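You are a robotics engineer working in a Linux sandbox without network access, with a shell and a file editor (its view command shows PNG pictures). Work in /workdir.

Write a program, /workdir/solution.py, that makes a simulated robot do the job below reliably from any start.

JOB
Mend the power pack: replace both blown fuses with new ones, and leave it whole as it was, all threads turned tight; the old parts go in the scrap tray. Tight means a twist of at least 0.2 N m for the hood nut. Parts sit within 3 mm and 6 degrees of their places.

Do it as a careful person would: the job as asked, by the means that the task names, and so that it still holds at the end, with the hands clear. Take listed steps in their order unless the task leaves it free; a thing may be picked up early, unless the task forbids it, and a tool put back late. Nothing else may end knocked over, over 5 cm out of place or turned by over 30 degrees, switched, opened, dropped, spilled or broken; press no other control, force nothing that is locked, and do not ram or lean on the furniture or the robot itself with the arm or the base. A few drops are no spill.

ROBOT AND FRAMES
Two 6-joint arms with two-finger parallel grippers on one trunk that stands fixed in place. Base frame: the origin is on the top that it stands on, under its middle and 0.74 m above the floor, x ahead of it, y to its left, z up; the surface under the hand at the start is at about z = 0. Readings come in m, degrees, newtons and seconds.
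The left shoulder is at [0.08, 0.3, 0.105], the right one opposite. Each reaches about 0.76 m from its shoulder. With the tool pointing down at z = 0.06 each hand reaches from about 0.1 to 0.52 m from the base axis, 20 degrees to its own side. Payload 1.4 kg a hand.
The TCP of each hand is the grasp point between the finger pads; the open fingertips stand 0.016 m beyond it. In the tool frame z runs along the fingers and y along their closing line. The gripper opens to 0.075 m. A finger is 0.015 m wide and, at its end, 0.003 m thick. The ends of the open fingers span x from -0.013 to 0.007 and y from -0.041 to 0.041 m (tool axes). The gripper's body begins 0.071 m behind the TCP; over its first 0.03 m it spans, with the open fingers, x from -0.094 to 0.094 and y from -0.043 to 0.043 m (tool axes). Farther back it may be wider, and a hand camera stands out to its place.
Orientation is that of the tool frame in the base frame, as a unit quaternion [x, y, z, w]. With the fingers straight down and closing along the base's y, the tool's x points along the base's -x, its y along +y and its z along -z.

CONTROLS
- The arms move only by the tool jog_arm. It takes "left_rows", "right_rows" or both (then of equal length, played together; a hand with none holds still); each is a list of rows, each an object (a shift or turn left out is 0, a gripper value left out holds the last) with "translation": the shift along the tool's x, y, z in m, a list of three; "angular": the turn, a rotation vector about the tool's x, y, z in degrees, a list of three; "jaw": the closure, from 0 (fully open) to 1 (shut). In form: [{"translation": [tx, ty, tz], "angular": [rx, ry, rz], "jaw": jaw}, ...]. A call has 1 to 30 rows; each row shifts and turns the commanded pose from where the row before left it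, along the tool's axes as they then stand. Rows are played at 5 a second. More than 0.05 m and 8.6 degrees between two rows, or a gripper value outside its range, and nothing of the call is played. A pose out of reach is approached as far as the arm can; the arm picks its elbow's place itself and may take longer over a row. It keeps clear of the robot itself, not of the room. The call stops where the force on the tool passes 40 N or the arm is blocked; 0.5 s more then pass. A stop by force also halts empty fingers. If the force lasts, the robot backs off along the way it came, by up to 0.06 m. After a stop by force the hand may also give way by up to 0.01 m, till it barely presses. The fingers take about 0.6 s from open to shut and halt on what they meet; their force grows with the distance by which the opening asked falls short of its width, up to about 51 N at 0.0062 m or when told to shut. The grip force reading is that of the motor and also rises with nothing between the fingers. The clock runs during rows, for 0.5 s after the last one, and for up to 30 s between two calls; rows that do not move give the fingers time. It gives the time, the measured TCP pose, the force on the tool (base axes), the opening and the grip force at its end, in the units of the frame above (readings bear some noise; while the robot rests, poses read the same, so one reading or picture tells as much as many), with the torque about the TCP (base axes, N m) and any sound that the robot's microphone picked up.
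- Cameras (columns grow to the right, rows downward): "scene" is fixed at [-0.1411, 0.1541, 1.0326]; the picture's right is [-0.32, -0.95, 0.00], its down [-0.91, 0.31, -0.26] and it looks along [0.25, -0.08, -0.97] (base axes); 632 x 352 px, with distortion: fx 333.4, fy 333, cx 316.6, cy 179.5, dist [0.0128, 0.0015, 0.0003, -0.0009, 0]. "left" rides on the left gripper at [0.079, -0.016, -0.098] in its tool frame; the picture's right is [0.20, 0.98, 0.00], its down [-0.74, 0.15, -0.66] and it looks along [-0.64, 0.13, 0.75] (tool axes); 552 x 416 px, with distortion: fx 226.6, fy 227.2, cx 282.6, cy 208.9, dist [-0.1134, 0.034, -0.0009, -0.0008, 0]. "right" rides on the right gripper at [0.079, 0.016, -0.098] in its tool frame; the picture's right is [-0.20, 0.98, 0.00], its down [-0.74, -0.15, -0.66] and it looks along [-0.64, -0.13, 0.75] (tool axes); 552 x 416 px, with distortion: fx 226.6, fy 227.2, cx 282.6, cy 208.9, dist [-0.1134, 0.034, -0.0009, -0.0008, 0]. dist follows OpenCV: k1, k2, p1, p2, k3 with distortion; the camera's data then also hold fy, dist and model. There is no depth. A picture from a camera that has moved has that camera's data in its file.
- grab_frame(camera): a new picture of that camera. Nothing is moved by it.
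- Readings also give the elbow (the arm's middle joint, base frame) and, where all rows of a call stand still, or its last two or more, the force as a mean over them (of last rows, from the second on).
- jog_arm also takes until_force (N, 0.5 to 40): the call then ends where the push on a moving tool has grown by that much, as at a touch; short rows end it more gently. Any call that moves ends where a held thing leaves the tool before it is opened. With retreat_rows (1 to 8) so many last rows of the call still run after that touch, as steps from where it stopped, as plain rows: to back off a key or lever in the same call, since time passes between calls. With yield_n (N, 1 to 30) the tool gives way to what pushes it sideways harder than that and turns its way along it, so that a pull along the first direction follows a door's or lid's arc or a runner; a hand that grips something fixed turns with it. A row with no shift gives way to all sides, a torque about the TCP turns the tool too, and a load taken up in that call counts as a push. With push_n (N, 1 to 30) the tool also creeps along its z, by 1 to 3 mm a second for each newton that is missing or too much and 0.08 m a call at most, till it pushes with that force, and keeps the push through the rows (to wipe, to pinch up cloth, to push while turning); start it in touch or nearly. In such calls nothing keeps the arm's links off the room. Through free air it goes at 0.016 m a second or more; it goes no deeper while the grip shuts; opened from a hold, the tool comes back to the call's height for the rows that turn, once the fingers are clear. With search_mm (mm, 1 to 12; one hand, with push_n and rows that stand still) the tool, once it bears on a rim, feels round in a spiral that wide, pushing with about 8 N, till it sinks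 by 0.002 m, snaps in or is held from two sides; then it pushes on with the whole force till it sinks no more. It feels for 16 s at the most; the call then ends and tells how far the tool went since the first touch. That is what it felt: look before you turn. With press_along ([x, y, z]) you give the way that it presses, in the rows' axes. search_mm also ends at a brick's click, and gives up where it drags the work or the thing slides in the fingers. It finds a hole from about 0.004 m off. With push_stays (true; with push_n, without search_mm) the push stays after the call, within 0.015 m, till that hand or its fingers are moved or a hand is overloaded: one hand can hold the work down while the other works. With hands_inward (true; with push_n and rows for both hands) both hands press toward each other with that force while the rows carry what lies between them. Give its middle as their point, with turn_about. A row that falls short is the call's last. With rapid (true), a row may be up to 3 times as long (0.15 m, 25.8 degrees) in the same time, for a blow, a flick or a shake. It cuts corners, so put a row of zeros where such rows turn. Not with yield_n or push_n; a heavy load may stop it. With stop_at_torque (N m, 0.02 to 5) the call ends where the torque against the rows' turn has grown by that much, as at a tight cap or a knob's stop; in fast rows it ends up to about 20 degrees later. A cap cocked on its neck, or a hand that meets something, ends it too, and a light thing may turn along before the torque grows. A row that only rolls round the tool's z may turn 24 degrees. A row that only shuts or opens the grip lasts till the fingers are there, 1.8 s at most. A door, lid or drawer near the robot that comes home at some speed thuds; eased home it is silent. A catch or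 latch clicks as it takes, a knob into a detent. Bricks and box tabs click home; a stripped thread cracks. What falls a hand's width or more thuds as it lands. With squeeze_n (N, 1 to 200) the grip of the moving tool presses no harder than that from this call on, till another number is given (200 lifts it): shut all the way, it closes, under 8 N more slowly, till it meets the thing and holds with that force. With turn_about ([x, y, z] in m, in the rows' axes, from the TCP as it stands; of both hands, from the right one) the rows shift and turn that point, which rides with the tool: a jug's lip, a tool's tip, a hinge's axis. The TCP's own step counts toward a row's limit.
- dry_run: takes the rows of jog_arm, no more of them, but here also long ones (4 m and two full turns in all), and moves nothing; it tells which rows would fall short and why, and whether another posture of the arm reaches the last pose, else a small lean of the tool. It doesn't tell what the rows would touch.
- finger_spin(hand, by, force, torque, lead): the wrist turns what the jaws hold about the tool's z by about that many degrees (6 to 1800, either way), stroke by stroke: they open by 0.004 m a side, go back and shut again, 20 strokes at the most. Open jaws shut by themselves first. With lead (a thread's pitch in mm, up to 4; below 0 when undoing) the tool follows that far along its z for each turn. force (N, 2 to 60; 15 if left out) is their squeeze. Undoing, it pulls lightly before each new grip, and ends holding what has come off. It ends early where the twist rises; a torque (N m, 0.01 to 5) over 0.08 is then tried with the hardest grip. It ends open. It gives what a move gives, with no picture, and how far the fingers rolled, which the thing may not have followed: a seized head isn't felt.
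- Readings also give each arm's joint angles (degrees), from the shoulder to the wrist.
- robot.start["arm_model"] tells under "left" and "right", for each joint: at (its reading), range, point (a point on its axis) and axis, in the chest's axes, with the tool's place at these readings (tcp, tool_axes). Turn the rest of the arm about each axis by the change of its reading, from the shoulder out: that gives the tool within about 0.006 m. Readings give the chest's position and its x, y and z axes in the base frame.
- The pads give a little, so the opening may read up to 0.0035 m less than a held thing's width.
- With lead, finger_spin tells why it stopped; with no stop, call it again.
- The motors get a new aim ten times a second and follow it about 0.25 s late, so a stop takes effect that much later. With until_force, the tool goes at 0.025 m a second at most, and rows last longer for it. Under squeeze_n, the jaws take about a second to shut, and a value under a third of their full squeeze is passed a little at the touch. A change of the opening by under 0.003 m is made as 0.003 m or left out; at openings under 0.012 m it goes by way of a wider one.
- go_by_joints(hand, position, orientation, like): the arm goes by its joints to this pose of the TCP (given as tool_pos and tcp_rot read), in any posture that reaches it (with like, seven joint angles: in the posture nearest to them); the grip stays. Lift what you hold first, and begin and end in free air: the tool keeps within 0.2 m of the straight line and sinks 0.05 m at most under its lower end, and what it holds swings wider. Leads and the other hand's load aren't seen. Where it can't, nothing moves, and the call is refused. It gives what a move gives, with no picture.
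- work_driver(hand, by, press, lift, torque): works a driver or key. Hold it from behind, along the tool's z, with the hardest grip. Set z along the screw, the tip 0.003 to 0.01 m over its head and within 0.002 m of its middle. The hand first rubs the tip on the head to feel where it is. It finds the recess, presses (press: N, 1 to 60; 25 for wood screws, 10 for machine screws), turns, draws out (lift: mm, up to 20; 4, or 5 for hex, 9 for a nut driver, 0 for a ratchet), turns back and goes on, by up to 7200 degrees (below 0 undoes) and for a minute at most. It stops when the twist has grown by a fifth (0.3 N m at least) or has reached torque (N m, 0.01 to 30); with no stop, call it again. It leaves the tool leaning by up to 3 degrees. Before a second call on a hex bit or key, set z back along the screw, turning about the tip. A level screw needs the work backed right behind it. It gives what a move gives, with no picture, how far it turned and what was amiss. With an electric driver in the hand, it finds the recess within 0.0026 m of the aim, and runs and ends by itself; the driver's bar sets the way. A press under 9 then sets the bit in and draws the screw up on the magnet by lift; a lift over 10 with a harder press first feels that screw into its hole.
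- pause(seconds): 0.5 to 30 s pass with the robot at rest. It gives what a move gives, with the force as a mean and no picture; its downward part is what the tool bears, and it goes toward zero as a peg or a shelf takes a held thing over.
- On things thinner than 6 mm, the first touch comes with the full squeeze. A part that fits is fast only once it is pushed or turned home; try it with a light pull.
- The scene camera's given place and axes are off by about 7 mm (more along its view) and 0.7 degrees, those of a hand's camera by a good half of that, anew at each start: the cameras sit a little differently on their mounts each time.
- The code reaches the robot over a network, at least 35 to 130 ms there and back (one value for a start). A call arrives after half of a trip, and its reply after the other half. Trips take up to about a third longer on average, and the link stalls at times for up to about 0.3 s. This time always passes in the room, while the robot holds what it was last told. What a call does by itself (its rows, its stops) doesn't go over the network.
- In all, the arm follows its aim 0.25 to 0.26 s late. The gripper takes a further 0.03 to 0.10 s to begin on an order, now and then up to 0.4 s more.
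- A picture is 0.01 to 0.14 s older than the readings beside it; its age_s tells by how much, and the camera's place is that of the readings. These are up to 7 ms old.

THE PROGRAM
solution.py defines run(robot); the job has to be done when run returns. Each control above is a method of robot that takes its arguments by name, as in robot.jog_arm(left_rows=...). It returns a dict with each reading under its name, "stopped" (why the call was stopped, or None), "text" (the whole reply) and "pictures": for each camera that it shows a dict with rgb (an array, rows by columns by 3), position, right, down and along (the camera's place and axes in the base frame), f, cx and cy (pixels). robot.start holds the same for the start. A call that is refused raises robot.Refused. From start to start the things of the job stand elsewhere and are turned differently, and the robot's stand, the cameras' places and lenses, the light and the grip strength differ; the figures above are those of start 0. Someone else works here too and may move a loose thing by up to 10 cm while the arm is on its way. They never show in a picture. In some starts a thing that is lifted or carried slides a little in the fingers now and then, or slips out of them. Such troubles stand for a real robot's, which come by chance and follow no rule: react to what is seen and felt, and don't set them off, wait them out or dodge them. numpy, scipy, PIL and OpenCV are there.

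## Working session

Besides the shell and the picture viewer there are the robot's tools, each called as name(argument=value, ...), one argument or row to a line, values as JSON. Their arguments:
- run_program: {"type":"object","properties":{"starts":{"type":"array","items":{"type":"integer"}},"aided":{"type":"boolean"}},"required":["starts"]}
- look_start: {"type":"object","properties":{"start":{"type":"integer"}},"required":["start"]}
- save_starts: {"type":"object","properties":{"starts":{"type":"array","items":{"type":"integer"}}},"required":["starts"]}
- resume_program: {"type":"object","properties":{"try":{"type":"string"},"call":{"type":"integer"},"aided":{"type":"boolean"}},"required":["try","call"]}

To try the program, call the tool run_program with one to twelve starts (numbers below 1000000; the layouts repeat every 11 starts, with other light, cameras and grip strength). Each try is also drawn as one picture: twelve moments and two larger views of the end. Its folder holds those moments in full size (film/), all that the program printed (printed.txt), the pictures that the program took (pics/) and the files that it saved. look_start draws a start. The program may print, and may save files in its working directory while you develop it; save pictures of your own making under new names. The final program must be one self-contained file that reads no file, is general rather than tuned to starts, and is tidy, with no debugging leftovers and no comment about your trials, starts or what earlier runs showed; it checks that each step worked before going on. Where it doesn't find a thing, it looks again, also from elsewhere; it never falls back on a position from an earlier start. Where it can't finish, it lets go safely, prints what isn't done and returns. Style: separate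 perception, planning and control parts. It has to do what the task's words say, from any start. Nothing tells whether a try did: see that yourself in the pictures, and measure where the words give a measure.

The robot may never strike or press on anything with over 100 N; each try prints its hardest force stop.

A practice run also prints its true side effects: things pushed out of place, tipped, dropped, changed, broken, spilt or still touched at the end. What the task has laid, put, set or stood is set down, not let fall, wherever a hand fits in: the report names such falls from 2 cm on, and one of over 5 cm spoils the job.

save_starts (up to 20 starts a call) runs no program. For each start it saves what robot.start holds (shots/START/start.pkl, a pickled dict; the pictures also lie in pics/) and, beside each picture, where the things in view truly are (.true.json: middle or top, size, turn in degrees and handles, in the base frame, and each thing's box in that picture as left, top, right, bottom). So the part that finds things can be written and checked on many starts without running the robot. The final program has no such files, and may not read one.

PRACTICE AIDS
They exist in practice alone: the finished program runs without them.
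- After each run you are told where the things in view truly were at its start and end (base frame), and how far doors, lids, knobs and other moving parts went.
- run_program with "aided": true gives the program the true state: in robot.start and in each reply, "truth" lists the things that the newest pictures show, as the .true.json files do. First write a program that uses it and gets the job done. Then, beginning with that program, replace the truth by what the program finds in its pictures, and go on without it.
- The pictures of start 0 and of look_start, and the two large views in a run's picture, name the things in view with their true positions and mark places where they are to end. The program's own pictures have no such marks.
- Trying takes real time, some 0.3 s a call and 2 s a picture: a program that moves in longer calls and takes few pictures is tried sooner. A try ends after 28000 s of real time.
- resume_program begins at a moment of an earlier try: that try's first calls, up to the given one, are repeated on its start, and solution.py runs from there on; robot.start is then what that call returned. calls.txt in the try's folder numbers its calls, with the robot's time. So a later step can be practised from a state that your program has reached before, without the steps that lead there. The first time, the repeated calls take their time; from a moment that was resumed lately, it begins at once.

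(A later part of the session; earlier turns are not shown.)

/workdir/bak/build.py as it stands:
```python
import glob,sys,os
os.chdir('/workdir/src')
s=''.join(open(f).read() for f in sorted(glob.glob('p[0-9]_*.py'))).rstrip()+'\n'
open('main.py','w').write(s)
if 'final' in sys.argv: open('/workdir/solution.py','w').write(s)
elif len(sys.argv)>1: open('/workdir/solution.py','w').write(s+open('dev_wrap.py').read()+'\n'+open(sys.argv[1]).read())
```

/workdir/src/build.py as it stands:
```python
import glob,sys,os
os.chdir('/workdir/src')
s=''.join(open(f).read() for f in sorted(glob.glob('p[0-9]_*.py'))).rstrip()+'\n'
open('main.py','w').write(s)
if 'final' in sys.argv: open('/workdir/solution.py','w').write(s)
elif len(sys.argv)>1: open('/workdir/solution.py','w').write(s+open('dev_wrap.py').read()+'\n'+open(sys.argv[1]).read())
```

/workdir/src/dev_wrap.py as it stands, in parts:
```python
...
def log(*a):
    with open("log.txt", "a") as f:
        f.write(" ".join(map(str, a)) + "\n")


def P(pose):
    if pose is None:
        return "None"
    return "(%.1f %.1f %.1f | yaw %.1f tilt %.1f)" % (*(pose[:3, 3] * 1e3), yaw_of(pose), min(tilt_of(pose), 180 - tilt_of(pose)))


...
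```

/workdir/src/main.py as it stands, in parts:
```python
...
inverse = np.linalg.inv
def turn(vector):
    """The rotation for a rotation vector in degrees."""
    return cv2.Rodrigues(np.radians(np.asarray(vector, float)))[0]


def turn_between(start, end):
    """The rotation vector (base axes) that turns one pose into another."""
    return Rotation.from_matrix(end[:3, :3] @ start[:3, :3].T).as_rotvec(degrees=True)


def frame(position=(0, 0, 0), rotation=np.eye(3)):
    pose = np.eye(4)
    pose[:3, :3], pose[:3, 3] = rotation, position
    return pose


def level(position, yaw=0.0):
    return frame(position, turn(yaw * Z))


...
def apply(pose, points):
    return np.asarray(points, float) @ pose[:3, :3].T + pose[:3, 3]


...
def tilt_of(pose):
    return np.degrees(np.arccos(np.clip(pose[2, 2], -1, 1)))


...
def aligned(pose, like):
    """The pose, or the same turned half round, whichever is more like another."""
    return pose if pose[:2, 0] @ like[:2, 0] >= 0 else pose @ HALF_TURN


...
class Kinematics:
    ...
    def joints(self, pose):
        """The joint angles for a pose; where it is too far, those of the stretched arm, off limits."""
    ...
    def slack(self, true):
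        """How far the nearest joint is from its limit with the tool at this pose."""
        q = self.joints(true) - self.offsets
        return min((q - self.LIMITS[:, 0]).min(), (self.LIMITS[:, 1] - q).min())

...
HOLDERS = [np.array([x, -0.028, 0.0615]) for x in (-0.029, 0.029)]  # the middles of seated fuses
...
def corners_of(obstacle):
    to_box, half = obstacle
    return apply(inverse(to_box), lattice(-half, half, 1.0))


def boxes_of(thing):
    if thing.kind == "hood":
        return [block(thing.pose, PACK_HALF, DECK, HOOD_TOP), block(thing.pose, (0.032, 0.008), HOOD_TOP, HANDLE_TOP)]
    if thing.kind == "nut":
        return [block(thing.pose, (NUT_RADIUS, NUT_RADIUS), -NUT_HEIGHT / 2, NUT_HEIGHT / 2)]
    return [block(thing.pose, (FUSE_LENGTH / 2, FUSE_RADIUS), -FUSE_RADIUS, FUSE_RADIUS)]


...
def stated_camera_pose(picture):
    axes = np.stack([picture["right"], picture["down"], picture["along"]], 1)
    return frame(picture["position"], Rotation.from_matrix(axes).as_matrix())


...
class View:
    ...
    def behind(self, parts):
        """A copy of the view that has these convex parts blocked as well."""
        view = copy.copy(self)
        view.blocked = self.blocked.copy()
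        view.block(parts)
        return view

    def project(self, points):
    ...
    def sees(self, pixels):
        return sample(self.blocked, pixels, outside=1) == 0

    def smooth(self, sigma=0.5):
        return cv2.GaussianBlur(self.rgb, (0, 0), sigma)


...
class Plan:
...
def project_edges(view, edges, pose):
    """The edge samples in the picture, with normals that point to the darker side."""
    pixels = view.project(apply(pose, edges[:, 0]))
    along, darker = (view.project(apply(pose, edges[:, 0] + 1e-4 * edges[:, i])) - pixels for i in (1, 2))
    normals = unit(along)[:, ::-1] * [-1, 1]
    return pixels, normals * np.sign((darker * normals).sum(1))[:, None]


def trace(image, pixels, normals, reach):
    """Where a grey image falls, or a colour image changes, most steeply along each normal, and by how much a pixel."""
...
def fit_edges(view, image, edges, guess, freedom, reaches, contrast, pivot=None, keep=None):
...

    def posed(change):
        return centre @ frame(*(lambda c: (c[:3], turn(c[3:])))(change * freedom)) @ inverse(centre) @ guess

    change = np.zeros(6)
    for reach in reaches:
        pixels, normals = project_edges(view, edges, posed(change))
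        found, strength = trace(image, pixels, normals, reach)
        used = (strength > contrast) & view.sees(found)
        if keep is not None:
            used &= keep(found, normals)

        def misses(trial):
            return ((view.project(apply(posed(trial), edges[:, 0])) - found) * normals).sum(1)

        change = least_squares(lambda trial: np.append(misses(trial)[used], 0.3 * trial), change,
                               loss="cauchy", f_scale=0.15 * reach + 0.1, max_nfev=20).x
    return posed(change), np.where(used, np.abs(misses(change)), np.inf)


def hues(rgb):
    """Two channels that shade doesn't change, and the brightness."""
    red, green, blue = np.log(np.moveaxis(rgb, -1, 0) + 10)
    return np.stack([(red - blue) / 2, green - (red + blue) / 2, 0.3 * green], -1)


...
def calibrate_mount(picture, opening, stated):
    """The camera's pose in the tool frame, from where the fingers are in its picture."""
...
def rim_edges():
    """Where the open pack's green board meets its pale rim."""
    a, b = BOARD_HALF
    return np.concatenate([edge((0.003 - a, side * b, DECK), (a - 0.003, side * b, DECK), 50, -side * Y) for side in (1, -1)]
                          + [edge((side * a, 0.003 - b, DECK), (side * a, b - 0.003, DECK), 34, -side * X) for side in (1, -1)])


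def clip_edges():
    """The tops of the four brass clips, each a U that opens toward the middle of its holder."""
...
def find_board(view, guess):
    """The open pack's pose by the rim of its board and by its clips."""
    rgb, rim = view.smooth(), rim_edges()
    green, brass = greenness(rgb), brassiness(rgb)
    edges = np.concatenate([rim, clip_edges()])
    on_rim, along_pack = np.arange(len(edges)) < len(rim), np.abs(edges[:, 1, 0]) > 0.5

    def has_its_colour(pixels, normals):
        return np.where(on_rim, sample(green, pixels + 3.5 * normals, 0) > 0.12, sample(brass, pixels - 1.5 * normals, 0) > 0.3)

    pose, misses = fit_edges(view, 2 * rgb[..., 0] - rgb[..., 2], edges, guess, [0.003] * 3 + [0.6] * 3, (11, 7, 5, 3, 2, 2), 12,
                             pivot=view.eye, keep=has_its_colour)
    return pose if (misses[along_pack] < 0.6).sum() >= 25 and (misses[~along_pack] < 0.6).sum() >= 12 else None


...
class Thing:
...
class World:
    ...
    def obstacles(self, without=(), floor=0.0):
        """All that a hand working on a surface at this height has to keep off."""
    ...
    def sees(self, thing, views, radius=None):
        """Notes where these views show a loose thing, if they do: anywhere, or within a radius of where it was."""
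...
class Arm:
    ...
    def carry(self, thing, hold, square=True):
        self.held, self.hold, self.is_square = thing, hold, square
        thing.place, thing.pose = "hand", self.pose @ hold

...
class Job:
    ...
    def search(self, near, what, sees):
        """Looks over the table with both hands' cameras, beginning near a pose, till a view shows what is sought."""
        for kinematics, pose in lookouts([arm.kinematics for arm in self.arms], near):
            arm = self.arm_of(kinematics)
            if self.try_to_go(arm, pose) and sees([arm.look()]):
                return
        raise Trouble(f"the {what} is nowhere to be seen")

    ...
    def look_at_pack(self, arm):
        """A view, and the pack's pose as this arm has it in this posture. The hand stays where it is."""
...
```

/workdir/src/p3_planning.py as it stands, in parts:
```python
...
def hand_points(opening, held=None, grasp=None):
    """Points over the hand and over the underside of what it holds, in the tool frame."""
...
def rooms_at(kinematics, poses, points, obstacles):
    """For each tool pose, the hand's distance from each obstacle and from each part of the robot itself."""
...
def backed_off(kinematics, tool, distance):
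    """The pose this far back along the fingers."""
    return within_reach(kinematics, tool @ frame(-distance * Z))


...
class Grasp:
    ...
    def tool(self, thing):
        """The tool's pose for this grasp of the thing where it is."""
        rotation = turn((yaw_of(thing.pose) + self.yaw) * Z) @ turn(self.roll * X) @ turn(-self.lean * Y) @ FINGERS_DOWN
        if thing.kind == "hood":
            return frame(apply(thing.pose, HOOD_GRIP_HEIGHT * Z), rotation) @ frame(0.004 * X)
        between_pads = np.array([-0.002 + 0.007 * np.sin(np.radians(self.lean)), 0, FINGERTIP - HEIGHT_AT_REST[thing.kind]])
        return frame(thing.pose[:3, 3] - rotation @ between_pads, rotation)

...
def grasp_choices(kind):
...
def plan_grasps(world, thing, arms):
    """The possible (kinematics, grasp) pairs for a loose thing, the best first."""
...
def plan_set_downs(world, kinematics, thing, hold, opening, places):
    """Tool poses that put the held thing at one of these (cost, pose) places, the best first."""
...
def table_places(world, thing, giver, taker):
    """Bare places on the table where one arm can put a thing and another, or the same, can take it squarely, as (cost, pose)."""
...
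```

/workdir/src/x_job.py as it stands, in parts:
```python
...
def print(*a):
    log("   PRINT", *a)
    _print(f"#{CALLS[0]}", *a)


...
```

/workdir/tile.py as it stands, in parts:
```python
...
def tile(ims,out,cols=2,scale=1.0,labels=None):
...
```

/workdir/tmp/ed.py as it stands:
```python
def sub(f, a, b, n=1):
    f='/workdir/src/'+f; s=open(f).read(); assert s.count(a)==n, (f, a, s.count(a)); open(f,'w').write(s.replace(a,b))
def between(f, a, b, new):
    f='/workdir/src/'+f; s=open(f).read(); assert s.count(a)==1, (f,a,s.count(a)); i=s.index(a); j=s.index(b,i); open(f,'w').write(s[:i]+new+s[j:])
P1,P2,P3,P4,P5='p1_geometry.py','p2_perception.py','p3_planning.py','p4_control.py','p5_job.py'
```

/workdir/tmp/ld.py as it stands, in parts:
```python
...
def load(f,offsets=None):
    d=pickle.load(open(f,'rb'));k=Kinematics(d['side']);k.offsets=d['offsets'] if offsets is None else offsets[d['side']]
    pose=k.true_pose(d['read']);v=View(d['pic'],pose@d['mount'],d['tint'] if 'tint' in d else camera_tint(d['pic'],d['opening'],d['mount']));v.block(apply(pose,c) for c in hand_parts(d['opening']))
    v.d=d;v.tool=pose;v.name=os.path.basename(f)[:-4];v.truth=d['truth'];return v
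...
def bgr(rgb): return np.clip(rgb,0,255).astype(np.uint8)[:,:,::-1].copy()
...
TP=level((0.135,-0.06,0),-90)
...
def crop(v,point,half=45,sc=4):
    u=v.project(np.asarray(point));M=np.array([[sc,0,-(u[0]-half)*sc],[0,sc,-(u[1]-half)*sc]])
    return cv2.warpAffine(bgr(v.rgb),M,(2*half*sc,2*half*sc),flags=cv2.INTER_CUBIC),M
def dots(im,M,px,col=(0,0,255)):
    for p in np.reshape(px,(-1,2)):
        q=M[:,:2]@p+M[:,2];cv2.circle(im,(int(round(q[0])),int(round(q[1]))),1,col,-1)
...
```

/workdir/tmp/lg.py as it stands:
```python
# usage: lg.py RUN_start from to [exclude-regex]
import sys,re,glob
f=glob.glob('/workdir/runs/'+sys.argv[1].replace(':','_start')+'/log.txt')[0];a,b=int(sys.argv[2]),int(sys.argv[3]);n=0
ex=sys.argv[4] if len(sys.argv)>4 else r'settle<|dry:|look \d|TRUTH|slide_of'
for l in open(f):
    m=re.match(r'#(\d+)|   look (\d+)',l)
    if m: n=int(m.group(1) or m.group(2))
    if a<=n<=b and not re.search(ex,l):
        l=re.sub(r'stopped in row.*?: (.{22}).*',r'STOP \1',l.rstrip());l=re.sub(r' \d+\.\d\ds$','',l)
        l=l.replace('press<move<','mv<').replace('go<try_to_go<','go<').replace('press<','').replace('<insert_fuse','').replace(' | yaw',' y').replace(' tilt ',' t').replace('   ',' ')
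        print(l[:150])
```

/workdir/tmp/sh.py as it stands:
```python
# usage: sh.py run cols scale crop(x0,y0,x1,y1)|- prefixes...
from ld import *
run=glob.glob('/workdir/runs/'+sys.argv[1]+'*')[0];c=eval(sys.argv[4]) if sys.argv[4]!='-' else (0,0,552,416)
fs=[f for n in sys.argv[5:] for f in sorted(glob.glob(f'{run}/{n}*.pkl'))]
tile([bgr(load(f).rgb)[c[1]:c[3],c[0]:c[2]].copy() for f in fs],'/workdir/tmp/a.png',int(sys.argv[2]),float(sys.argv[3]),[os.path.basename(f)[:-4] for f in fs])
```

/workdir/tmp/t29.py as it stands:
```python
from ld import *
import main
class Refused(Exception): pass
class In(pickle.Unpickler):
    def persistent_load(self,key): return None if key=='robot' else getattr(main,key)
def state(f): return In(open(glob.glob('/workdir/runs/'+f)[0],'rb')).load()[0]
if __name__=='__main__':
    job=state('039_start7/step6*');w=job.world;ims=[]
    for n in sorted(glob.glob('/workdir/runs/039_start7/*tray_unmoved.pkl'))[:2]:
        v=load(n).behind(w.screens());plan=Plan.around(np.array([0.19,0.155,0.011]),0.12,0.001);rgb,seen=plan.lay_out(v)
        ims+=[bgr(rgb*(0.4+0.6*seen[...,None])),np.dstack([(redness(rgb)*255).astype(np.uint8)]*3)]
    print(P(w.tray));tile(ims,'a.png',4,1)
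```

```bash
cd /workdir/tmp && grep -h "find_board" ../runs/045_start{24,26,27,28,30,31}/log.txt | awk '{printf "%s/%s ", $5, $10}' ; echo; cat > t56.py <<'EOF'
from t29 import *
job=state('045_start30/step8*');w=job.world;ims=[]
fs=sorted(glob.glob('/workdir/runs/045_start30/*look_at_pack.pkl'))
for f in [f for f in fs if 280<int(os.path.basename(f)[:3])<305]:
    v=load(f);p=find_board(v,w.pack);print(v.name,P(p),P(w.pack))
    held=Thing('new fuse',v.tool@v.d['hold']);v2=v.behind([corners_of(boxes_of(held)[0])]);p2=find_board(v2,w.pack);print(P(p2))
    im=cv2.resize(bgr(v.rgb*(1-0.3*v2.blocked[...,None])),None,fx=1.6,fy=1.6);M=np.array([[1.6,0,.3],[0,1.6,.3]])
    e=np.concatenate([rim_edges(),clip_edges()])[:,0]
    dots(im,M,v.project(apply(w.pack,e)),(255,0,0))
    if p2 is not None: dots(im,M,v.project(apply(p2,e)))
    ims.append(im)
tile(ims,'a.png',2,1)
EOF
python3 t56.py
```

```text
-0.3/0.2) 0.7/0.4) 1.0/0.6) 0.9/0.4) 1.8/0.5) 0.6/0.3) -7.9/8.0) -0.4/0.3) -0.2/0.4) 0.1/0.5) 0.5/0.4) 0.6/0.3) 0.2/1.0) -6.9/6.2) 0.8/0.1) -0.3/0.4) 0.4/0.3) 1.0/0.2) 1.4/0.5) 1.1/0.4) 0.1/0.5) -7.3/6.9) 0.3/0.4) -6.9/6.8) 0.3/0.5) -6.9/6.8) -0.1/0.3) 1.0/0.4) 1.0/0.3) 1.5/0.5) 1.7/0.4) 0.7/0.8) 0.7/0.7) 0.8/0.7) 0.7/0.7) 1.0/0.4) -0.4/0.5) 0.5/0.2) 1.1/0.2) 2.5/0.2) 2.3/0.3) 1.0/0.8) -7.0/7.5) 1.1/1.3) -7.4/7.2) 0.0/0.3) -7.7/7.7) -0.9/0.3) 0.4/0.4) 0.9/0.4) 1.1/0.4) 1.3/0.6) 0.4/0.3) -8.8/8.3) 
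294_l_look_at_pack (132.1 -59.3 0.4 | yaw -91.3 tilt 0.4) (133.4 -58.9 0.0 | yaw -91.4 tilt 0.0)
(132.2 -59.7 1.0 | yaw -91.3 tilt 0.8)
301_l_look_at_pack (132.3 -59.2 0.8 | yaw -91.2 tilt 0.3) (133.4 -58.9 0.0 | yaw -91.4 tilt 0.0)
(131.1 -51.4 -7.0 | yaw -91.7 tilt 7.5)
```

View /workdir/tmp/a.png

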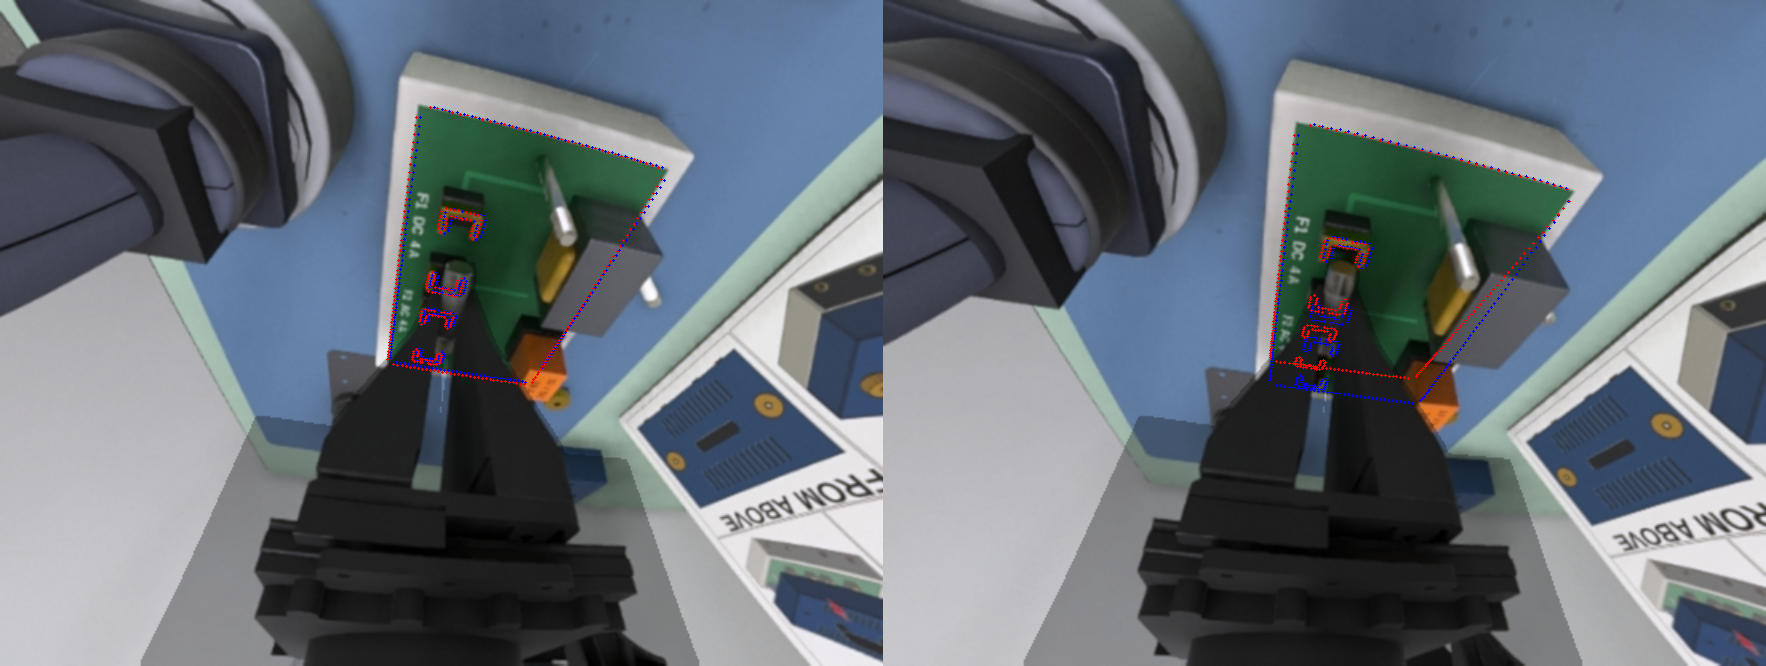

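```bash
cd /workdir/tmp && cat > t57.py <<'EOF'
from t29 import *
import main
job=state('045_start30/step8*');w=job.world;ims=[]
v=load(glob.glob('/workdir/runs/045_start30/301*.pkl')[0])
held=Thing('new fuse',v.tool@v.d['hold']);v2=v.behind([corners_of(boxes_of(held)[0])])
p=find_board(v,w.pack)
e=np.concatenate([rim_edges(),clip_edges()]);rgb=v.smooth();img=2*rgb[...,0]-rgb[...,2]
im,M=crop(v,apply(p,HOLDERS[0]+(-0.015,0,0)),32,12)
for reach,col in ((11,(0,0,255)),(2,(0,255,0))):
    px,n=project_edges(v,e,p);found,st=trace(img,px,n,reach)
    ok=(st>12)&v2.sees(found);dots(im,M,found[ok],col)
dots(im,M,px,(255,0,0))
g=cv2.warpAffine(np.dstack([np.clip(img,0,255).astype(np.uint8)]*3),M,im.shape[:2],flags=cv2.INTER_CUBIC)
tile([im,g],'a.png',2,1)
EOF
python3 t57.py
```

```text
(no output)
```

View /workdir/tmp/a.png

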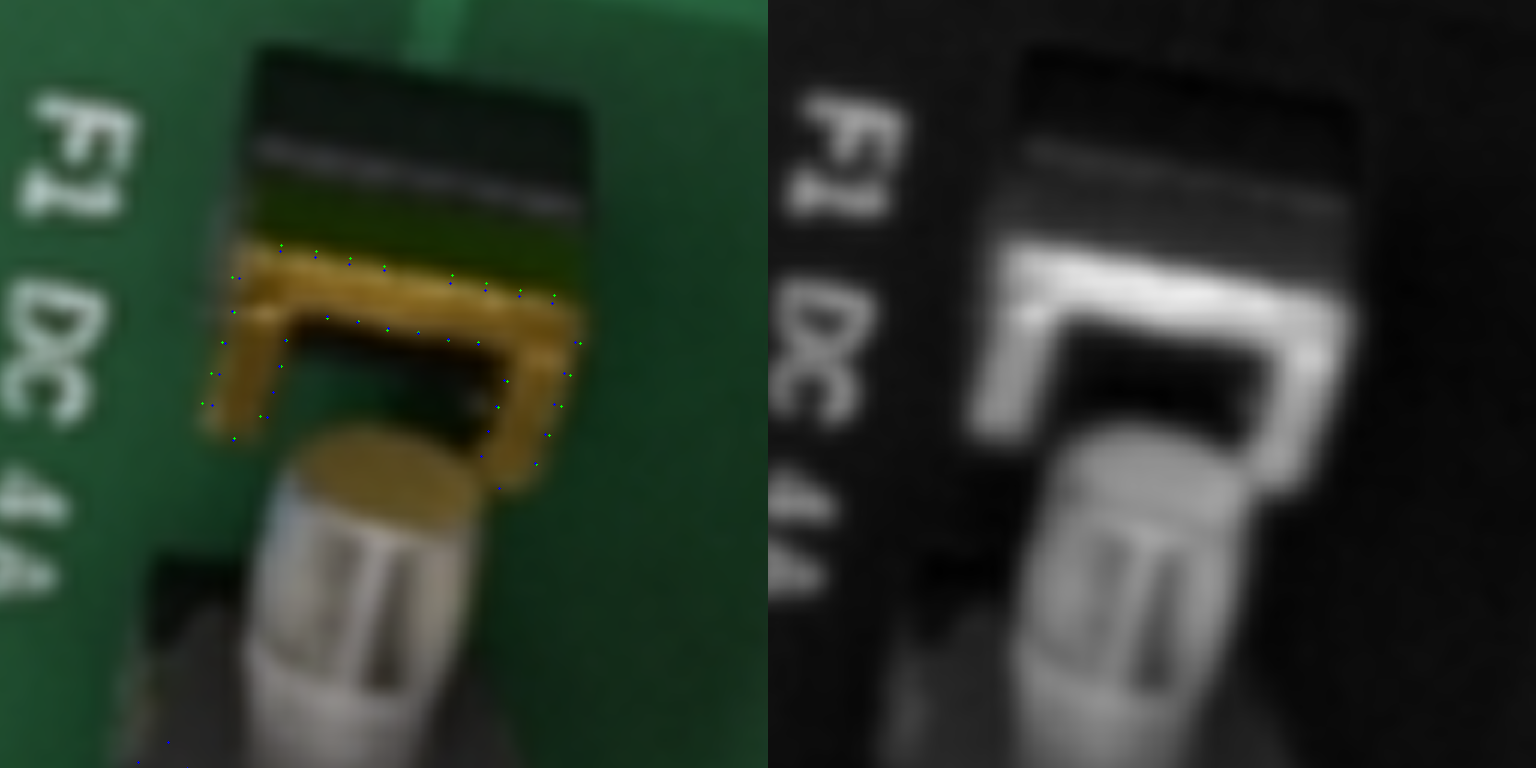

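```bash
cd /workdir/src && cp main.py ../tmp/main_old.py && PYTHONPATH=/workdir/tmp python3 - <<'EOF'
from ed import *
between(P2,'    def posed(change):','def hues','''    def posed(change):
        shift, rotation = np.split(change * freedom, 2)
        return centre @ frame(shift, turn(rotation)) @ inverse(centre) @ guess

    def misses(change):
        return ((view.project(apply(posed(change), edges[:, 0])) - found) * normals).sum(1)

    def costs(change, scale):
        """Edges that are far off count for little; the guess always counts."""
        miss = misses(change)[used] / scale
        return np.append(scale * np.sign(miss) * np.sqrt(np.log1p(miss ** 2)), 0.3 * change)

    change = np.zeros(6)
    for reach in reaches:
        pixels, normals = project_edges(view, edges, posed(change))
        found, strength = trace(image, pixels, normals, reach)
        used = (strength > contrast) & view.sees(found)
        if keep is not None:
            used &= keep(found, normals)
        change = least_squares(costs, change, args=(0.15 * reach + 0.1,), max_nfev=20).x
    return posed(change), np.where(used, np.abs(misses(change)), np.inf)


''')
sub(P2,'[0.003] * 3 + [0.6] * 3, (11, 7','[0.003] * 3 + [0.15, 0.15, 0.6], (11, 7')
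EOF
python3 build.py; cd ../tmp; cat > t58.py <<'EOF'
from t29 import *
import main_old,re
E=[];bad=0
for run in sorted(glob.glob('/workdir/runs/045_*')):
    st=sorted(glob.glob(run+'/step6*'))
    if not st: continue
    w=state(run[14:]+'/step6*').world;log=open(run+'/log.txt').read()
    for f in sorted(glob.glob(run+'/*look_at_pack.pkl')):
        n=os.path.basename(f)[:-4]
        if not re.search('look '+n+r'\n   find_board',log): continue
        v=load(f)
        if v.d['held']: v=v.behind([corners_of(boxes_of(Thing(v.d['held'],v.tool@v.d['hold']))[0])])
        p=find_board(v,w.pack)
        if p is None: print(run[-7:],n,None);continue
        E.append((p[2,3]*1e3,tilt_of(p)))
        if v.d['held']=='new fuse':
            ch=[t for t in v.truth if 'chassis' in t['name'] and 'centre' in t][0];C=aligned(level((*ch['centre'][:2],0),ch['yaw']),TP)
            tf=max((t for t in v.truth if t['name']=='new fuse' and 'centre' in t),key=lambda t:t['centre'][2])
            est=apply(inverse(p),(v.tool@v.d['hold'])[:3,3]);tr=apply(inverse(C),tf['centre']);k=np.array([1 if v.d['side']=='right' else -1,1,1])*1e3
            print(run[-7:],n[:5],'err',((tr-est)*k).round(1),'hold',(v.d['hold'][:3,3]*1e3).round(1),P(p))
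print(len(E),np.min(E,0),np.max(E,0))
for s in (1,2,3,4,5,6):
    S=pickle.load(open('/workdir/shots/%d/start.pkl'%s,'rb'))
    for side in ('left','right'):
        read=frame(S[side+'_tool_pos'],Rotation.from_quat(S[side+'_tcp_rot']).as_matrix());pic=S['pictures'][side];st=inverse(read)@stated_camera_pose(pic)
        a,b=(m.calibrate_mount(pic,S[side+'_grip_width'],st) for m in (main,main_old));print(((a-b)[:3,3]*1e3).round(2),turn_between(b,a).round(2),end=' ')
    print()
EOF
python3 t58.py
```

```text
start24 271_l err [0.4 0.1 0.1] hold [-2.7  0.  13.1] (133.5 -58.9 0.4 | yaw -89.0 tilt 0.2)
start24 274_l err [-0.  -0.5  0.8] hold [-2.3  0.  13.1] (133.6 -58.6 0.5 | yaw -89.0 tilt 0.3)
start26 277_l err [ 0.6 -0.   0.3] hold [-0.7  0.  11.1] (135.8 -63.1 -0.7 | yaw -91.8 tilt 0.3)
start26 280_l err [0.3 0.  0.4] hold [-0.5  0.  11.1] (135.1 -63.0 -0.2 | yaw -91.8 tilt 0.4)
start27 291_l err [-0.3 -0.9 -0.4] hold [-1.1 -0.  10.4] (148.2 -58.5 -0.0 | yaw -87.6 tilt 0.3)
start27 296_l err [-0.2 -0.5 -0.2] hold [-0.7 -0.  10.4] (146.1 -58.5 0.2 | yaw -87.9 tilt 0.3)
start27 332_l err [-1.2 -0.5 -0.6] hold [-1.8 -0.  10.1] (148.2 -58.3 0.1 | yaw -87.6 tilt 0.2)
start27 336_l err [-0.3 -1.  -0.4] hold [-2.4 -0.  10.1] (147.0 -58.3 0.3 | yaw -87.7 tilt 0.2)
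start27 374_l err [ 0.3 -1.   0. ] hold [-2.6 -0.  10.4] (146.3 -58.8 0.0 | yaw -87.9 tilt 0.2)
start27 377_l err [-0.3 -0.3 -0.2] hold [-2.7 -0.  10.4] (146.2 -58.4 0.5 | yaw -87.8 tilt 0.2)
start28 387_r err [ 1.1 -0.5  1.1] hold [-1.1  0.  14.1] (137.1 -59.6 0.0 | yaw -92.1 tilt 0.2)
start28 394_r err [ 0.7 -1.1  0.6] hold [-0.8  0.  14.1] (136.0 -59.4 0.1 | yaw -91.9 tilt 0.2)
start28 430_r err [ 0.3 -1.1 -0.3] hold [-0.4  0.  10.3] (137.1 -59.5 0.2 | yaw -92.0 tilt 0.2)
start28 435_r err [-0.3 -0.9 -0.4] hold [-0.1  0.  10.3] (136.1 -59.7 0.1 | yaw -92.1 tilt 0.2)
start30 294_l err [ 0.3 -0.9 -0.3] hold [-1.2  0.  10.7] (132.0 -59.1 0.2 | yaw -91.3 tilt 0.2)
start30 301_l err [-0.4  0.2  0.4] hold [-0.6 -0.  10.7] (132.2 -59.1 0.6 | yaw -91.3 tilt 0.1)
start30 350_l err [-0.4  0.1 -0.4] hold [-0.7  0.  10.7] (133.3 -59.2 -0.1 | yaw -91.2 tilt 0.1)
start30 355_l err [ 0.2 -0.3 -0.6] hold [-0.5 -0.  10.7] (133.4 -58.8 0.3 | yaw -91.1 tilt 0.3)
start30 404_l err [ 0.6 -0.1 -0.5] hold [-3.5  0.  10.2] (133.6 -58.9 -0.1 | yaw -91.2 tilt 0.2)
start30 407_l err [-0.5 -0.2 -0.8] hold [-3.1  0.  10.2] (132.9 -58.7 0.3 | yaw -91.0 tilt 0.1)
start31 266_l err [-0.2  0.2 -0.9] hold [-1.6 -0.  12.5] (136.5 -60.9 0.3 | yaw -89.0 tilt 0.2)
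start31 269_l err [-0.1  0.1 -0.6] hold [-1.4 -0.  12.5] (136.2 -60.7 0.3 | yaw -88.8 tilt 0.3)
69 [-0.8652  0.0941] [2.4955 0.4498]
[0. 0. 0.] [ 0. -0.  0.] [ 0.02 -0.03  0.01] [ 0.01 -0.01 -0.02] 
[0.39 0.65 0.14] [ 0.24 -0.15  0.14] [-0.01 -0.07  0.05] [-0.03 -0.   -0.01] 
[ 0.03  0.13 -0.01] [0.07 0.   0.01] [-0.04  0.08 -0.  ] [0.01 0.01 0.03] 
[-0.05 -0.1  -0.02] [-0.04  0.02 -0.02] [-0.18  0.76  0.14] [0.12 0.01 0.29] 
[0.01 0.02 0.  ] [ 0.01 -0.    0.  ] [-0.02  0.09 -0.01] [-0.01  0.    0.05] 
[-0.06 -0.29  0.02] [-0.06 -0.   -0.11] [-0.07 -0.32 -0.16] [-0.03  0.11 -0.13] 
```

```bash
cd /workdir && python3 tmp/lg.py 045:27 105 114 'TRUTH'; python3 tmp/lg.py 045:32 106 135 'TRUTH|settle<|look \d'; python3 tmp/lg.py 045:28 180 184 'TRUTH'
```

```text
#105 l swing<regrip<undo 13 (142.1 14.0 115.4 y171 t0.2) lag 0.9 0.8 0.3 / -0.0 Fz 0.9 Tz 0.01 w40.5 g0
#106 l grip<regrip<undo 1 (142.7 13.2 114.6 y171 t0.5) lag 0.4 1.7 1.0 / 0.1 Fz -0.1 Tz -0.01 w24.8 g28
#107 l swing<stroke<undo 13 (144.8 15.4 114.5 y41 t0.4) lag -1.9 -0.4 1.3 / -0.1 Fz 1.0 Tz 0.03 w24.6 g28
#108 l comes_up 3 (145.0 16.2 124.5 y41 t0.6) lag -0.3 -0.7 1.1 / 0.1 Fz -1.1 Tz 0.0 w24.6 g28
#109 l move 2 (145.0 17.0 142.3 y41 t0.7) lag -0.1 -0.9 2.2 / -0.0 Fz -1.7 Tz 0.0 w24.6 g27
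#111 l go<set_down 18 (255.3 126.1 149.9 y23 t0.5) lag 60.7 216.8 -81.4 / -23.2 Fz 1.4 Tz 0.01 w0.0 g0 STOP the held thing left th
 PRINT Trying to take the first nut off: the nut slipped out of the fingers.
#112 l release<get_clear<attempt 1 (255.5 126.3 149.9 y23 t0.6) lag -0.2 -0.2 0.0 / -0.0 Fz -0.1 Tz 0.01 w12.0 g0
#113 l move 2 (255.0 126.5 159.7 y23 t0.5) lag 0.5 -0.1 0.3 / 0.0 Fz -0.3 Tz -0.01 w12.0 g0
#114 r stop_pressing<get_clear<attempt 1 (274.8 -351.4 159.2 y-12 t5.4) lag -0.3 -0.1 -0.3 / -0.2 Fz 1.4 Tz 0.01 w75.0 g0
#106 l comes_up 3 (140.1 14.7 115.0 y40 t0.8) lag -0.4 0.1 0.1 / 0.0 Fz 1.3 Tz -0.04 w24.5 g28
#107 l release<regrip<undo 1 (139.7 15.1 113.8 y40 t0.7) lag -0.0 -0.3 1.3 / -0.1 Fz 0.7 Tz 0.02 w40.3 g0
#108 l swing<regrip<undo 13 (137.3 14.3 115.2 y170 t0.3) lag 0.4 0.1 0.5 / 0.3 Fz -1.1 Tz -0.02 w40.3 g0
#109 l grip<regrip<undo 1 (136.8 12.9 115.9 y170 t0.4) lag 0.9 1.5 -0.2 / 0.3 Fz 0.0 Tz 0.01 w24.8 g28
#110 l swing<stroke<undo 13 (139.4 14.7 115.6 y40 t0.6) lag -1.7 -0.3 0.2 / 0.1 Fz 0.9 Tz -0.04 w24.8 g28
#111 l comes_up 3 (139.1 16.2 122.7 y40 t0.8) lag 0.3 -1.5 3.9 / 0.1 Fz -1.9 Tz -0.04 w24.8 g28
#112 l move 2 (139.4 17.5 141.9 y40 t0.6) lag -0.6 -1.4 0.8 / 0.4 Fz 1.4 Tz 0.02 w0.9 g0 STOP the held thing left th
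 PRINT Trying to take the first nut off: the nut slipped out of the fingers.
#113 l release<get_clear<attempt 1 (138.7 17.4 141.5 y40 t0.6) lag 0.7 0.1 0.4 / 0.0 Fz 0.0 Tz -0.01 w13.0 g0
#114 l move 3 (138.4 17.3 159.8 y40 t0.7) lag 0.3 0.1 0.2 / -0.0 Fz -0.1 Tz 0.01 w13.0 g0
#115 r stop_pressing<get_clear<attempt 1 (261.9 -354.7 156.1 y-15 t1.2) lag -0.9 0.4 -0.3 / 0.1 Fz 0.2 Tz 0.0 w74.7 g0
#117 l go<search 17 (89.1 11.8 158.8 y-84 t3.7) lag 1.2 -0.3 1.2 / -0.4 Fz -1.9 Tz 0.04 w13.0 g0
 sees nut False None (139.5 17.6 129.9 y -140.4 t0.6)
#120 l go<search 5 (205.6 46.7 159.9 y-60 t3.9) lag -0.6 2.1 0.1 / 0.4 Fz -2.8 Tz 0.03 w13.0 g0
 sees nut False None (139.5 17.6 129.9 y -140.4 t0.6)
#123 l go<search 4 (133.8 123.8 160.9 y-68 t0.2) lag -2.6 0.1 -0.9 / 0.2 Fz -2.1 Tz 0.03 w13.0 g0
 sees nut False None (139.5 17.6 129.9 y -140.4 t0.6)
#126 l go<withdraw<try_to_go 11 (251.0 351.8 159.9 y15 t0.3) lag 2.2 -0.1 0.1 / 0.0 Fz 1.4 Tz 0.02 w13.0 g0
#128 r go<search 16 (208.8 -49.1 160.9 y60 t4.1) lag -3.7 0.2 -0.9 / 0.4 Fz -0.1 Tz -0.03 w74.7 g0
 sees nut True table (44.7 122.8 7.0 y -140.4 t0.0)
#131 r go<withdraw<try_to_go 15 (253.2 -356.2 159.4 y-15 t3.8) lag -0.1 4.3 0.6 / 0.1 Fz 1.2 Tz -0.03 w74.7 g0
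#133 l go<approach 14 (43.5 121.5 65.5 y-20 t0.2) lag -0.7 2.0 0.1 / -0.0 Fz -0.3 Tz 0.04 w41.8 g0
 approach -> ('left', Grasp(width=0.026, gap=0.008, yaw=120, lean=0, roll=0.0))
 sees nut True table (40.6 124.2 7.0 y -140.4 t0.0)
#135 l move 4 (38.7 124.7 40.6 y-20 t0.2) lag 0.1 0.2 0.0 / 0.1 Fz 1.3 Tz -0.02 w41.8 g0
#180 r comes_up 4 (134.9 -133.5 126.5 y-174 t0.5) lag 0.7 2.1 2.5 / 0.1 Fz -0.8 Tz 0.02 w24.5 g30
#181 r move 2 (133.6 -134.6 144.4 y-174 t3.4) lag 1.1 1.0 2.2 / -0.0 Fz 0.8 Tz 0.03 w19.4 g0
#183 r go<set_down 23 (134.6 -135.3 145.9 y-175 t3.6) lag 132.9 -81.7 -77.3 / -154.5 Fz -0.9 Tz 0.02 w0.0 g0 STOP the held thing left th
 PRINT Trying to take the second nut off: the nut slipped out of the fingers.
#184 l stop_pressing<get_clear<attempt 1 (254.2 351.9 162.4 y15 t4.0) lag -0.5 -0.4 -1.1 / 0.0 Fz -0.2 Tz 0.0 w36.3 g0
```

```bash
cd /workdir/tmp && cat t48.py | head -30; grep -h "dry:" ../runs/045_start28/log.txt | sed 's/.*(row/(row/' | sed 's/row [0-9]*//; s/short by.*//' | sort | uniq -c; grep -c "dry: right" ../runs/045_start28/log.txt; grep -h "dry:" ../runs/045_start23/log.txt | head -3;  python3 lg.py 045:23 190 203
```

```text
from ld import *
import re,collections
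D=pickle.load(open('/workdir/runs/043_start9/dry.p','rb'))
why=collections.Counter();S=[]
for side,qs,text in D:
    m=re.search(r'row ([\d, ]+) \(row (\d+): ([^;]*); short by ([\d.]+) m and ([\d.]+)',text)
    if not m: why[text[:25]]+=1;first=99 if 'every' in text else 0;short=[]
    else: why[m.group(3)]+=1;first=int(m.group(2));short=list(map(int,m.group(1).split(',')))
    if not first: continue
    for i,q in enumerate(qs,1):
        if i not in short: S.append((side,q,0,i==first-1))
        elif i==first and 'body' in m.group(3): S.append((side,q,1,True))
print(why);pickle.dump(S,open('self.p','wb'))
K={s:Kinematics(s) for s in('left','right')};pts=hand_points(0.024);far=[block(frame((5,5,5)),(.1,.1),0,.1)]
r=np.array([room_at(K[s],[K[s].forward(q)],pts,far)[0] for s,q,_,_ in S]);y=np.array([e[2] for e in S])
bins=np.arange(-0.05,0.06,0.005);print(bins[:-1]*1e3);print(np.histogram(r[y==0],bins)[0]);print(np.histogram(r[y==1],bins)[0],(r[y==1]>0.055).sum())
      1 (: the arm would meet th
     10 (: the arm would meet the other arm; 
      1 (: the arm would meet the other arm; sho
      1 (: the arm would meet the other arm; short b
      1 (: the arm would meet the robot's bo
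    185 (: the arm would meet the robot's body; 
      4 (: the arm would meet the robot's body; shor
199
#190 r go<hover 21 (143.7 -62.8 142.2 y91 t12.2) lag -2.7 -1.0 0.0 / 0.3 Fz 1.1 Tz 0.0 w39.4 g0
 find_hood -> (143.0 -58.6 -0.4 y -89.4 t0.2)
#192 r move 4 (144.1 -61.8 112.0 y91 t12.3) lag -1.3 -0.9 -0.2 / -0.1 Fz 0.7 Tz 0.06 w39.4 g0
#194 r grip<take_hold<remove_hood 1 (143.0 -63.5 110.9 y91 t11.8) lag -1.0 0.0 0.7 / 0.0 Fz 0.4 Tz -0.01 w13.5 g59
 find_hood -> (142.8 -59.0 0.1 y 90.6 t0.2)
#196 r move 9 (142.6 -64.3 169.8 y90 t11.3) lag 0.3 0.8 4.0 / 0.2 Fz -2.3 Tz -0.01 w13.5 g59
 find_hood -> (141.9 -60.8 58.9 y 90.4 t0.4)
 PRINT Trying to take the hood off: there is no place for the hood.
#198 l stop_pressing<get_clear<attempt 1 (260.1 340.2 68.7 y-0 t0.4) lag -1.3 -0.8 -1.3 / -0.0 Fz -0.4 Tz 0.03 w36.7 g0
#199 l move 9 (261.3 339.9 130.6 y-0 t0.5) lag -1.2 0.3 1.0 / -0.0 Fz 0.0 Tz -0.04 w36.7 g0
#200 r stop_pressing<get_clear<attempt 1 (142.5 -64.3 169.8 y90 t11.3) lag 0.1 0.0 0.0 / -0.0 Fz -0.6 Tz 0.02 w13.5 g59
 PRINT Trying to take the hood off: there is no place for the hood.
#201 l stop_pressing<get_clear<attempt 1 (261.6 340.2 130.5 y0 t0.4) lag -0.3 -0.3 0.1 / -0.1 Fz -0.2 Tz 0.01 w36.7 g0
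#202 l move 4 (262.6 340.1 159.3 y0 t0.6) lag -1.0 0.2 0.7 / -0.0 Fz -2.1 Tz 0.01 w36.7 g0
#203 r stop_pressing<get_clear<attempt 1 (142.5 -64.3 169.8 y90 t11.3) lag 0.0 0.0 0.0 / -0.0 Fz -1.1 Tz -0.02 w13.5 g59
 PRINT Trying to take the hood off: there is no place for the hood.
 time 344.5
 PRINT FAILED 5 take the hood off
```

```bash
cd /workdir/tmp && cat > t59.py <<'EOF'
from t29 import *
job=state('045_start28/step9*');w=job.world;f=job.new[1];print(P(f.pose),f.place,P(w.rest))
for arm in job.arms:
    c=plan_grasps(w,f,[arm.kinematics]);print(arm.side,len(c),[(g.yaw,g.lean,g.roll,g.gap) for k,g in c[:6]],arm.kinematics.offsets)
k=job.arms[0].kinematics;obs=w.obstacles(without=[f]);R=[]
for g in grasp_choices('new fuse'):
    tool=g.tool(f)
    if k.slack(tool)<6: continue
    ap=[tool]+[backed_off(k,tool,d) for d in (0.025,0.05)]
    if any(a is None for a in ap): continue
    r=rooms_at(k,ap,hand_points(g.opening),obs);R.append((r.min(),np.unravel_index(r.argmin(),r.shape),g,k.joints(tool).round()))
R.sort(key=lambda e:-e[0]);print(len(R),len(obs),len(grasp_choices('new fuse')))
for e in R[:8]: print('%.1f'%(e[0]*1e3),*map(int,e[1]),e[2].yaw,e[2].lean,e[2].roll,e[3])
job=state('045_start23/step5*');w=job.world;arm=job.arms[1]
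v=load(glob.glob('/workdir/runs/045_start23/197_*.pkl')[0]);arm.read=v.d['read'];arm.opening=0.0135;arm.carry(job.hood,v.d['hold'])
pl=table_places(w,job.hood,arm.kinematics,arm.kinematics);print(len(pl),[P(p) for c,p in pl[:3]],P(w.leaflet))
sd=plan_set_downs(w,arm.kinematics,job.hood,arm.hold,0.0255,pl);print(len(sd),[P(p) for p in sd[:3]])
for n in job.nuts: print(P(n.pose))
EOF
python3 t59.py
```

```text
(7.9 200.3 5.0 | yaw -66.9 tilt 0.0) table (69.4 142.8 0.0 | yaw 90.0 tilt 0.0)
left 1 [(18, -20, 10, 0.008)] [ 0.5926  0.3633  0.6399 -1.5078  0.3969  2.6555]
right 5 [(270, -20, 0.0, 0.005), (270, -30, 0.0, 0.005), (90, 40, 0.0, 0.005), (270, -10, 0.0, 0.005), (90, 30, 0.0, 0.005)] [-1.364   0.9875  0.4883  0.7243  0.3589 -0.3763]
179 25 336
0.1 0 26 18 -20 10 [ 92.  -2. 141.  63.  83.  44.]
-0.3 0 0 18 -10 0 [ 92. -19. 148.  58.  83.  43.]
-0.3 0 0 0 0 10 [113. -17. 145.  59.  97.  47.]
-0.3 0 0 0 30 20 [148. -17. 148.  64. 123.  80.]
-0.6 0 0 0 0 20 [119.  -7. 141.  63. 102.  54.]
-0.7 0 0 18 -10 10 [ 99. -10. 143.  61.  89.  51.]
-0.9 0 0 18 -30 10 [ 87.   7. 138.  65.  79.  38.]
-1.0 0 0 0 10 10 [122. -24. 148.  58. 104.  54.]
0 [] (319.0 -153.0 0.0 | yaw -104.0 tilt 0.0)
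0 []
(255.0 340.0 7.0 | yaw 179.8 tilt 0.0)
(196.8 -438.4 7.0 | yaw 150.2 tilt 0.0)
```

```bash
cd /workdir && python3 tmp/lg.py 045:32 135 147 'TRUTH|settle<|stop_press'; python3 tmp/lg.py 045:31 282 312 'TRUTH|settle<|look \d|stop_press' | head -40
```

```text
#135 l move 4 (38.7 124.7 40.6 y-20 t0.2) lag 0.1 0.2 0.0 / 0.1 Fz 1.3 Tz -0.02 w41.8 g0
 look 136_l_close_in
 sees nut True rest (33.3 125.1 17.0 y -140.4 t0.0)
#137 l move 5 (38.2 127.3 78.5 y-21 t0.3) lag 0.5 -2.4 2.1 / 0.0 Fz -2.2 Tz -0.01 w41.8 g0
#139 l go<approach 30 (33.1 121.2 74.9 y160 t0.2) lag 2.1 3.2 0.7 / -0.0 Fz 0.9 Tz 0.04 w41.8 g0
 approach -> ('left', Grasp(width=0.026, gap=0.008, yaw=300, lean=0, roll=0.0))
 look 140_l_close_in
 sees nut True table (43.8 121.4 7.0 y -140.4 t0.0)
#141 l move 4 (32.7 122.2 111.5 y159 t0.1) lag 0.4 -0.9 3.4 / 0.1 Fz -2.3 Tz -0.05 w41.8 g0
#143 l go<approach 26 (25.8 134.8 64.7 y-40 t19.9) lag 3.1 -0.9 -2.6 / 0.2 Fz 1.6 Tz -0.05 w41.8 g0
 approach -> ('left', Grasp(width=0.026, gap=0.008, yaw=100, lean=20, roll=0.0))
 look 144_l_close_in
 sees nut True rest (32.9 128.8 17.0 y -140.4 t0.0)
#145 l move 5 (15.6 146.8 101.5 y-41 t19.8) lag -0.0 -3.0 0.9 / 0.1 Fz -0.9 Tz -0.03 w41.8 g0
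 PRINT Trying to take the first nut off: the nut isn't where it was seen.
#147 l move 8 (16.3 147.9 159.6 y-41 t19.7) lag -0.9 -0.7 0.4 / 0.3 Fz -1.9 Tz -0.04 w41.8 g0
#283 l move 8 (107.5 -31.8 143.4 y-89 t1.4) lag -0.8 1.2 -4.0 / -0.1 Fz -1.9 Tz -0.02 w8.5 g52
#286 l go<set_down 18 (340.1 238.3 70.4 y-0 t0.5) lag -1.3 1.7 -2.9 / 0.1 Fz 0.4 Tz -0.02 w8.5 g52
#287 l move 3 (339.4 237.6 30.6 y-0 t0.4) lag -0.6 2.5 -1.1 / 0.1 Fz 0.0 Tz -0.04 w8.5 g52
#288 l touch 5 (339.9 238.5 13.8 y0 t0.4) lag -1.0 1.6 -3.4 / -0.0 Fz 4.0 Tz 0.04 w8.5 g52
 touch -> -3.7
#290 l set_down 1 (339.3 237.6 14.8 y-0 t0.4) lag 0.2 0.2 1.6 / 0.0 Fz -0.4 Tz -0.02 w8.5 g52
#291 l release<set_down<park 1 (339.7 237.4 15.1 y-0 t0.6) lag -0.2 0.4 1.2 / 0.0 Fz -0.9 Tz -0.03 w20.5 g0
#292 l move 5 (338.9 237.9 62.7 y-0 t0.8) lag 0.5 -0.1 2.5 / 0.1 Fz -0.7 Tz 0.04 w20.5 g0
 sees new fuse False table (340.5 237.5 5.0 y 179.9 t0.0)
#295 l go<search 5 (250.8 286.9 160.5 y-4 t0.5) lag -1.2 -0.2 -0.5 / -0.3 Fz -1.3 Tz 0.06 w20.5 g0
 sees new fuse False None (340.5 237.5 5.0 y 179.9 t0.0)
#298 l go<search 7 (295.1 129.8 160.5 y-36 t0.6) lag -0.5 -0.3 -0.6 / -0.3 Fz -0.2 Tz 0.02 w20.5 g0
 sees new fuse False None (340.5 237.5 5.0 y 179.9 t0.0)
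#301 l go<search 4 (213.8 187.4 159.6 y-36 t0.3) lag -0.0 1.0 0.4 / 0.2 Fz 1.5 Tz -0.03 w20.5 g0
 sees new fuse False None (340.5 237.5 5.0 y 179.9 t0.0)
#304 l go<search 9 (228.8 390.1 160.4 y28 t0.3) lag -1.1 -0.8 -0.4 / 0.3 Fz 1.3 Tz -0.04 w20.5 g0
 sees new fuse False None (340.5 237.5 5.0 y 179.9 t0.0)
#307 l go<search 7 (251.6 288.2 162.0 y71 t0.1) lag -2.1 -1.4 -2.0 / -0.4 Fz 1.5 Tz 0.03 w20.5 g0
 sees new fuse False None (340.5 237.5 5.0 y 179.9 t0.0)
#310 l go<search 7 (294.3 131.5 159.3 y39 t0.3) lag 0.3 -2.0 0.7 / 0.1 Fz -1.1 Tz 0.0 w20.5 g0
 sees new fuse True table (266.8 285.5 5.0 y 92.3 t0.0)
```

```bash
cd /workdir/tmp && python3 sh.py 045_start31 3 1 - 293 296 311 && cp a.png b.png && python3 sh.py 045_start32 3 1 - 134 136 140 && python3 -c "
import cv2,numpy as np;a,b=cv2.imread('a.png'),cv2.imread('b.png');cv2.imwrite('a.png',np.vstack([b,a]))"
```

```text
(no output)
```

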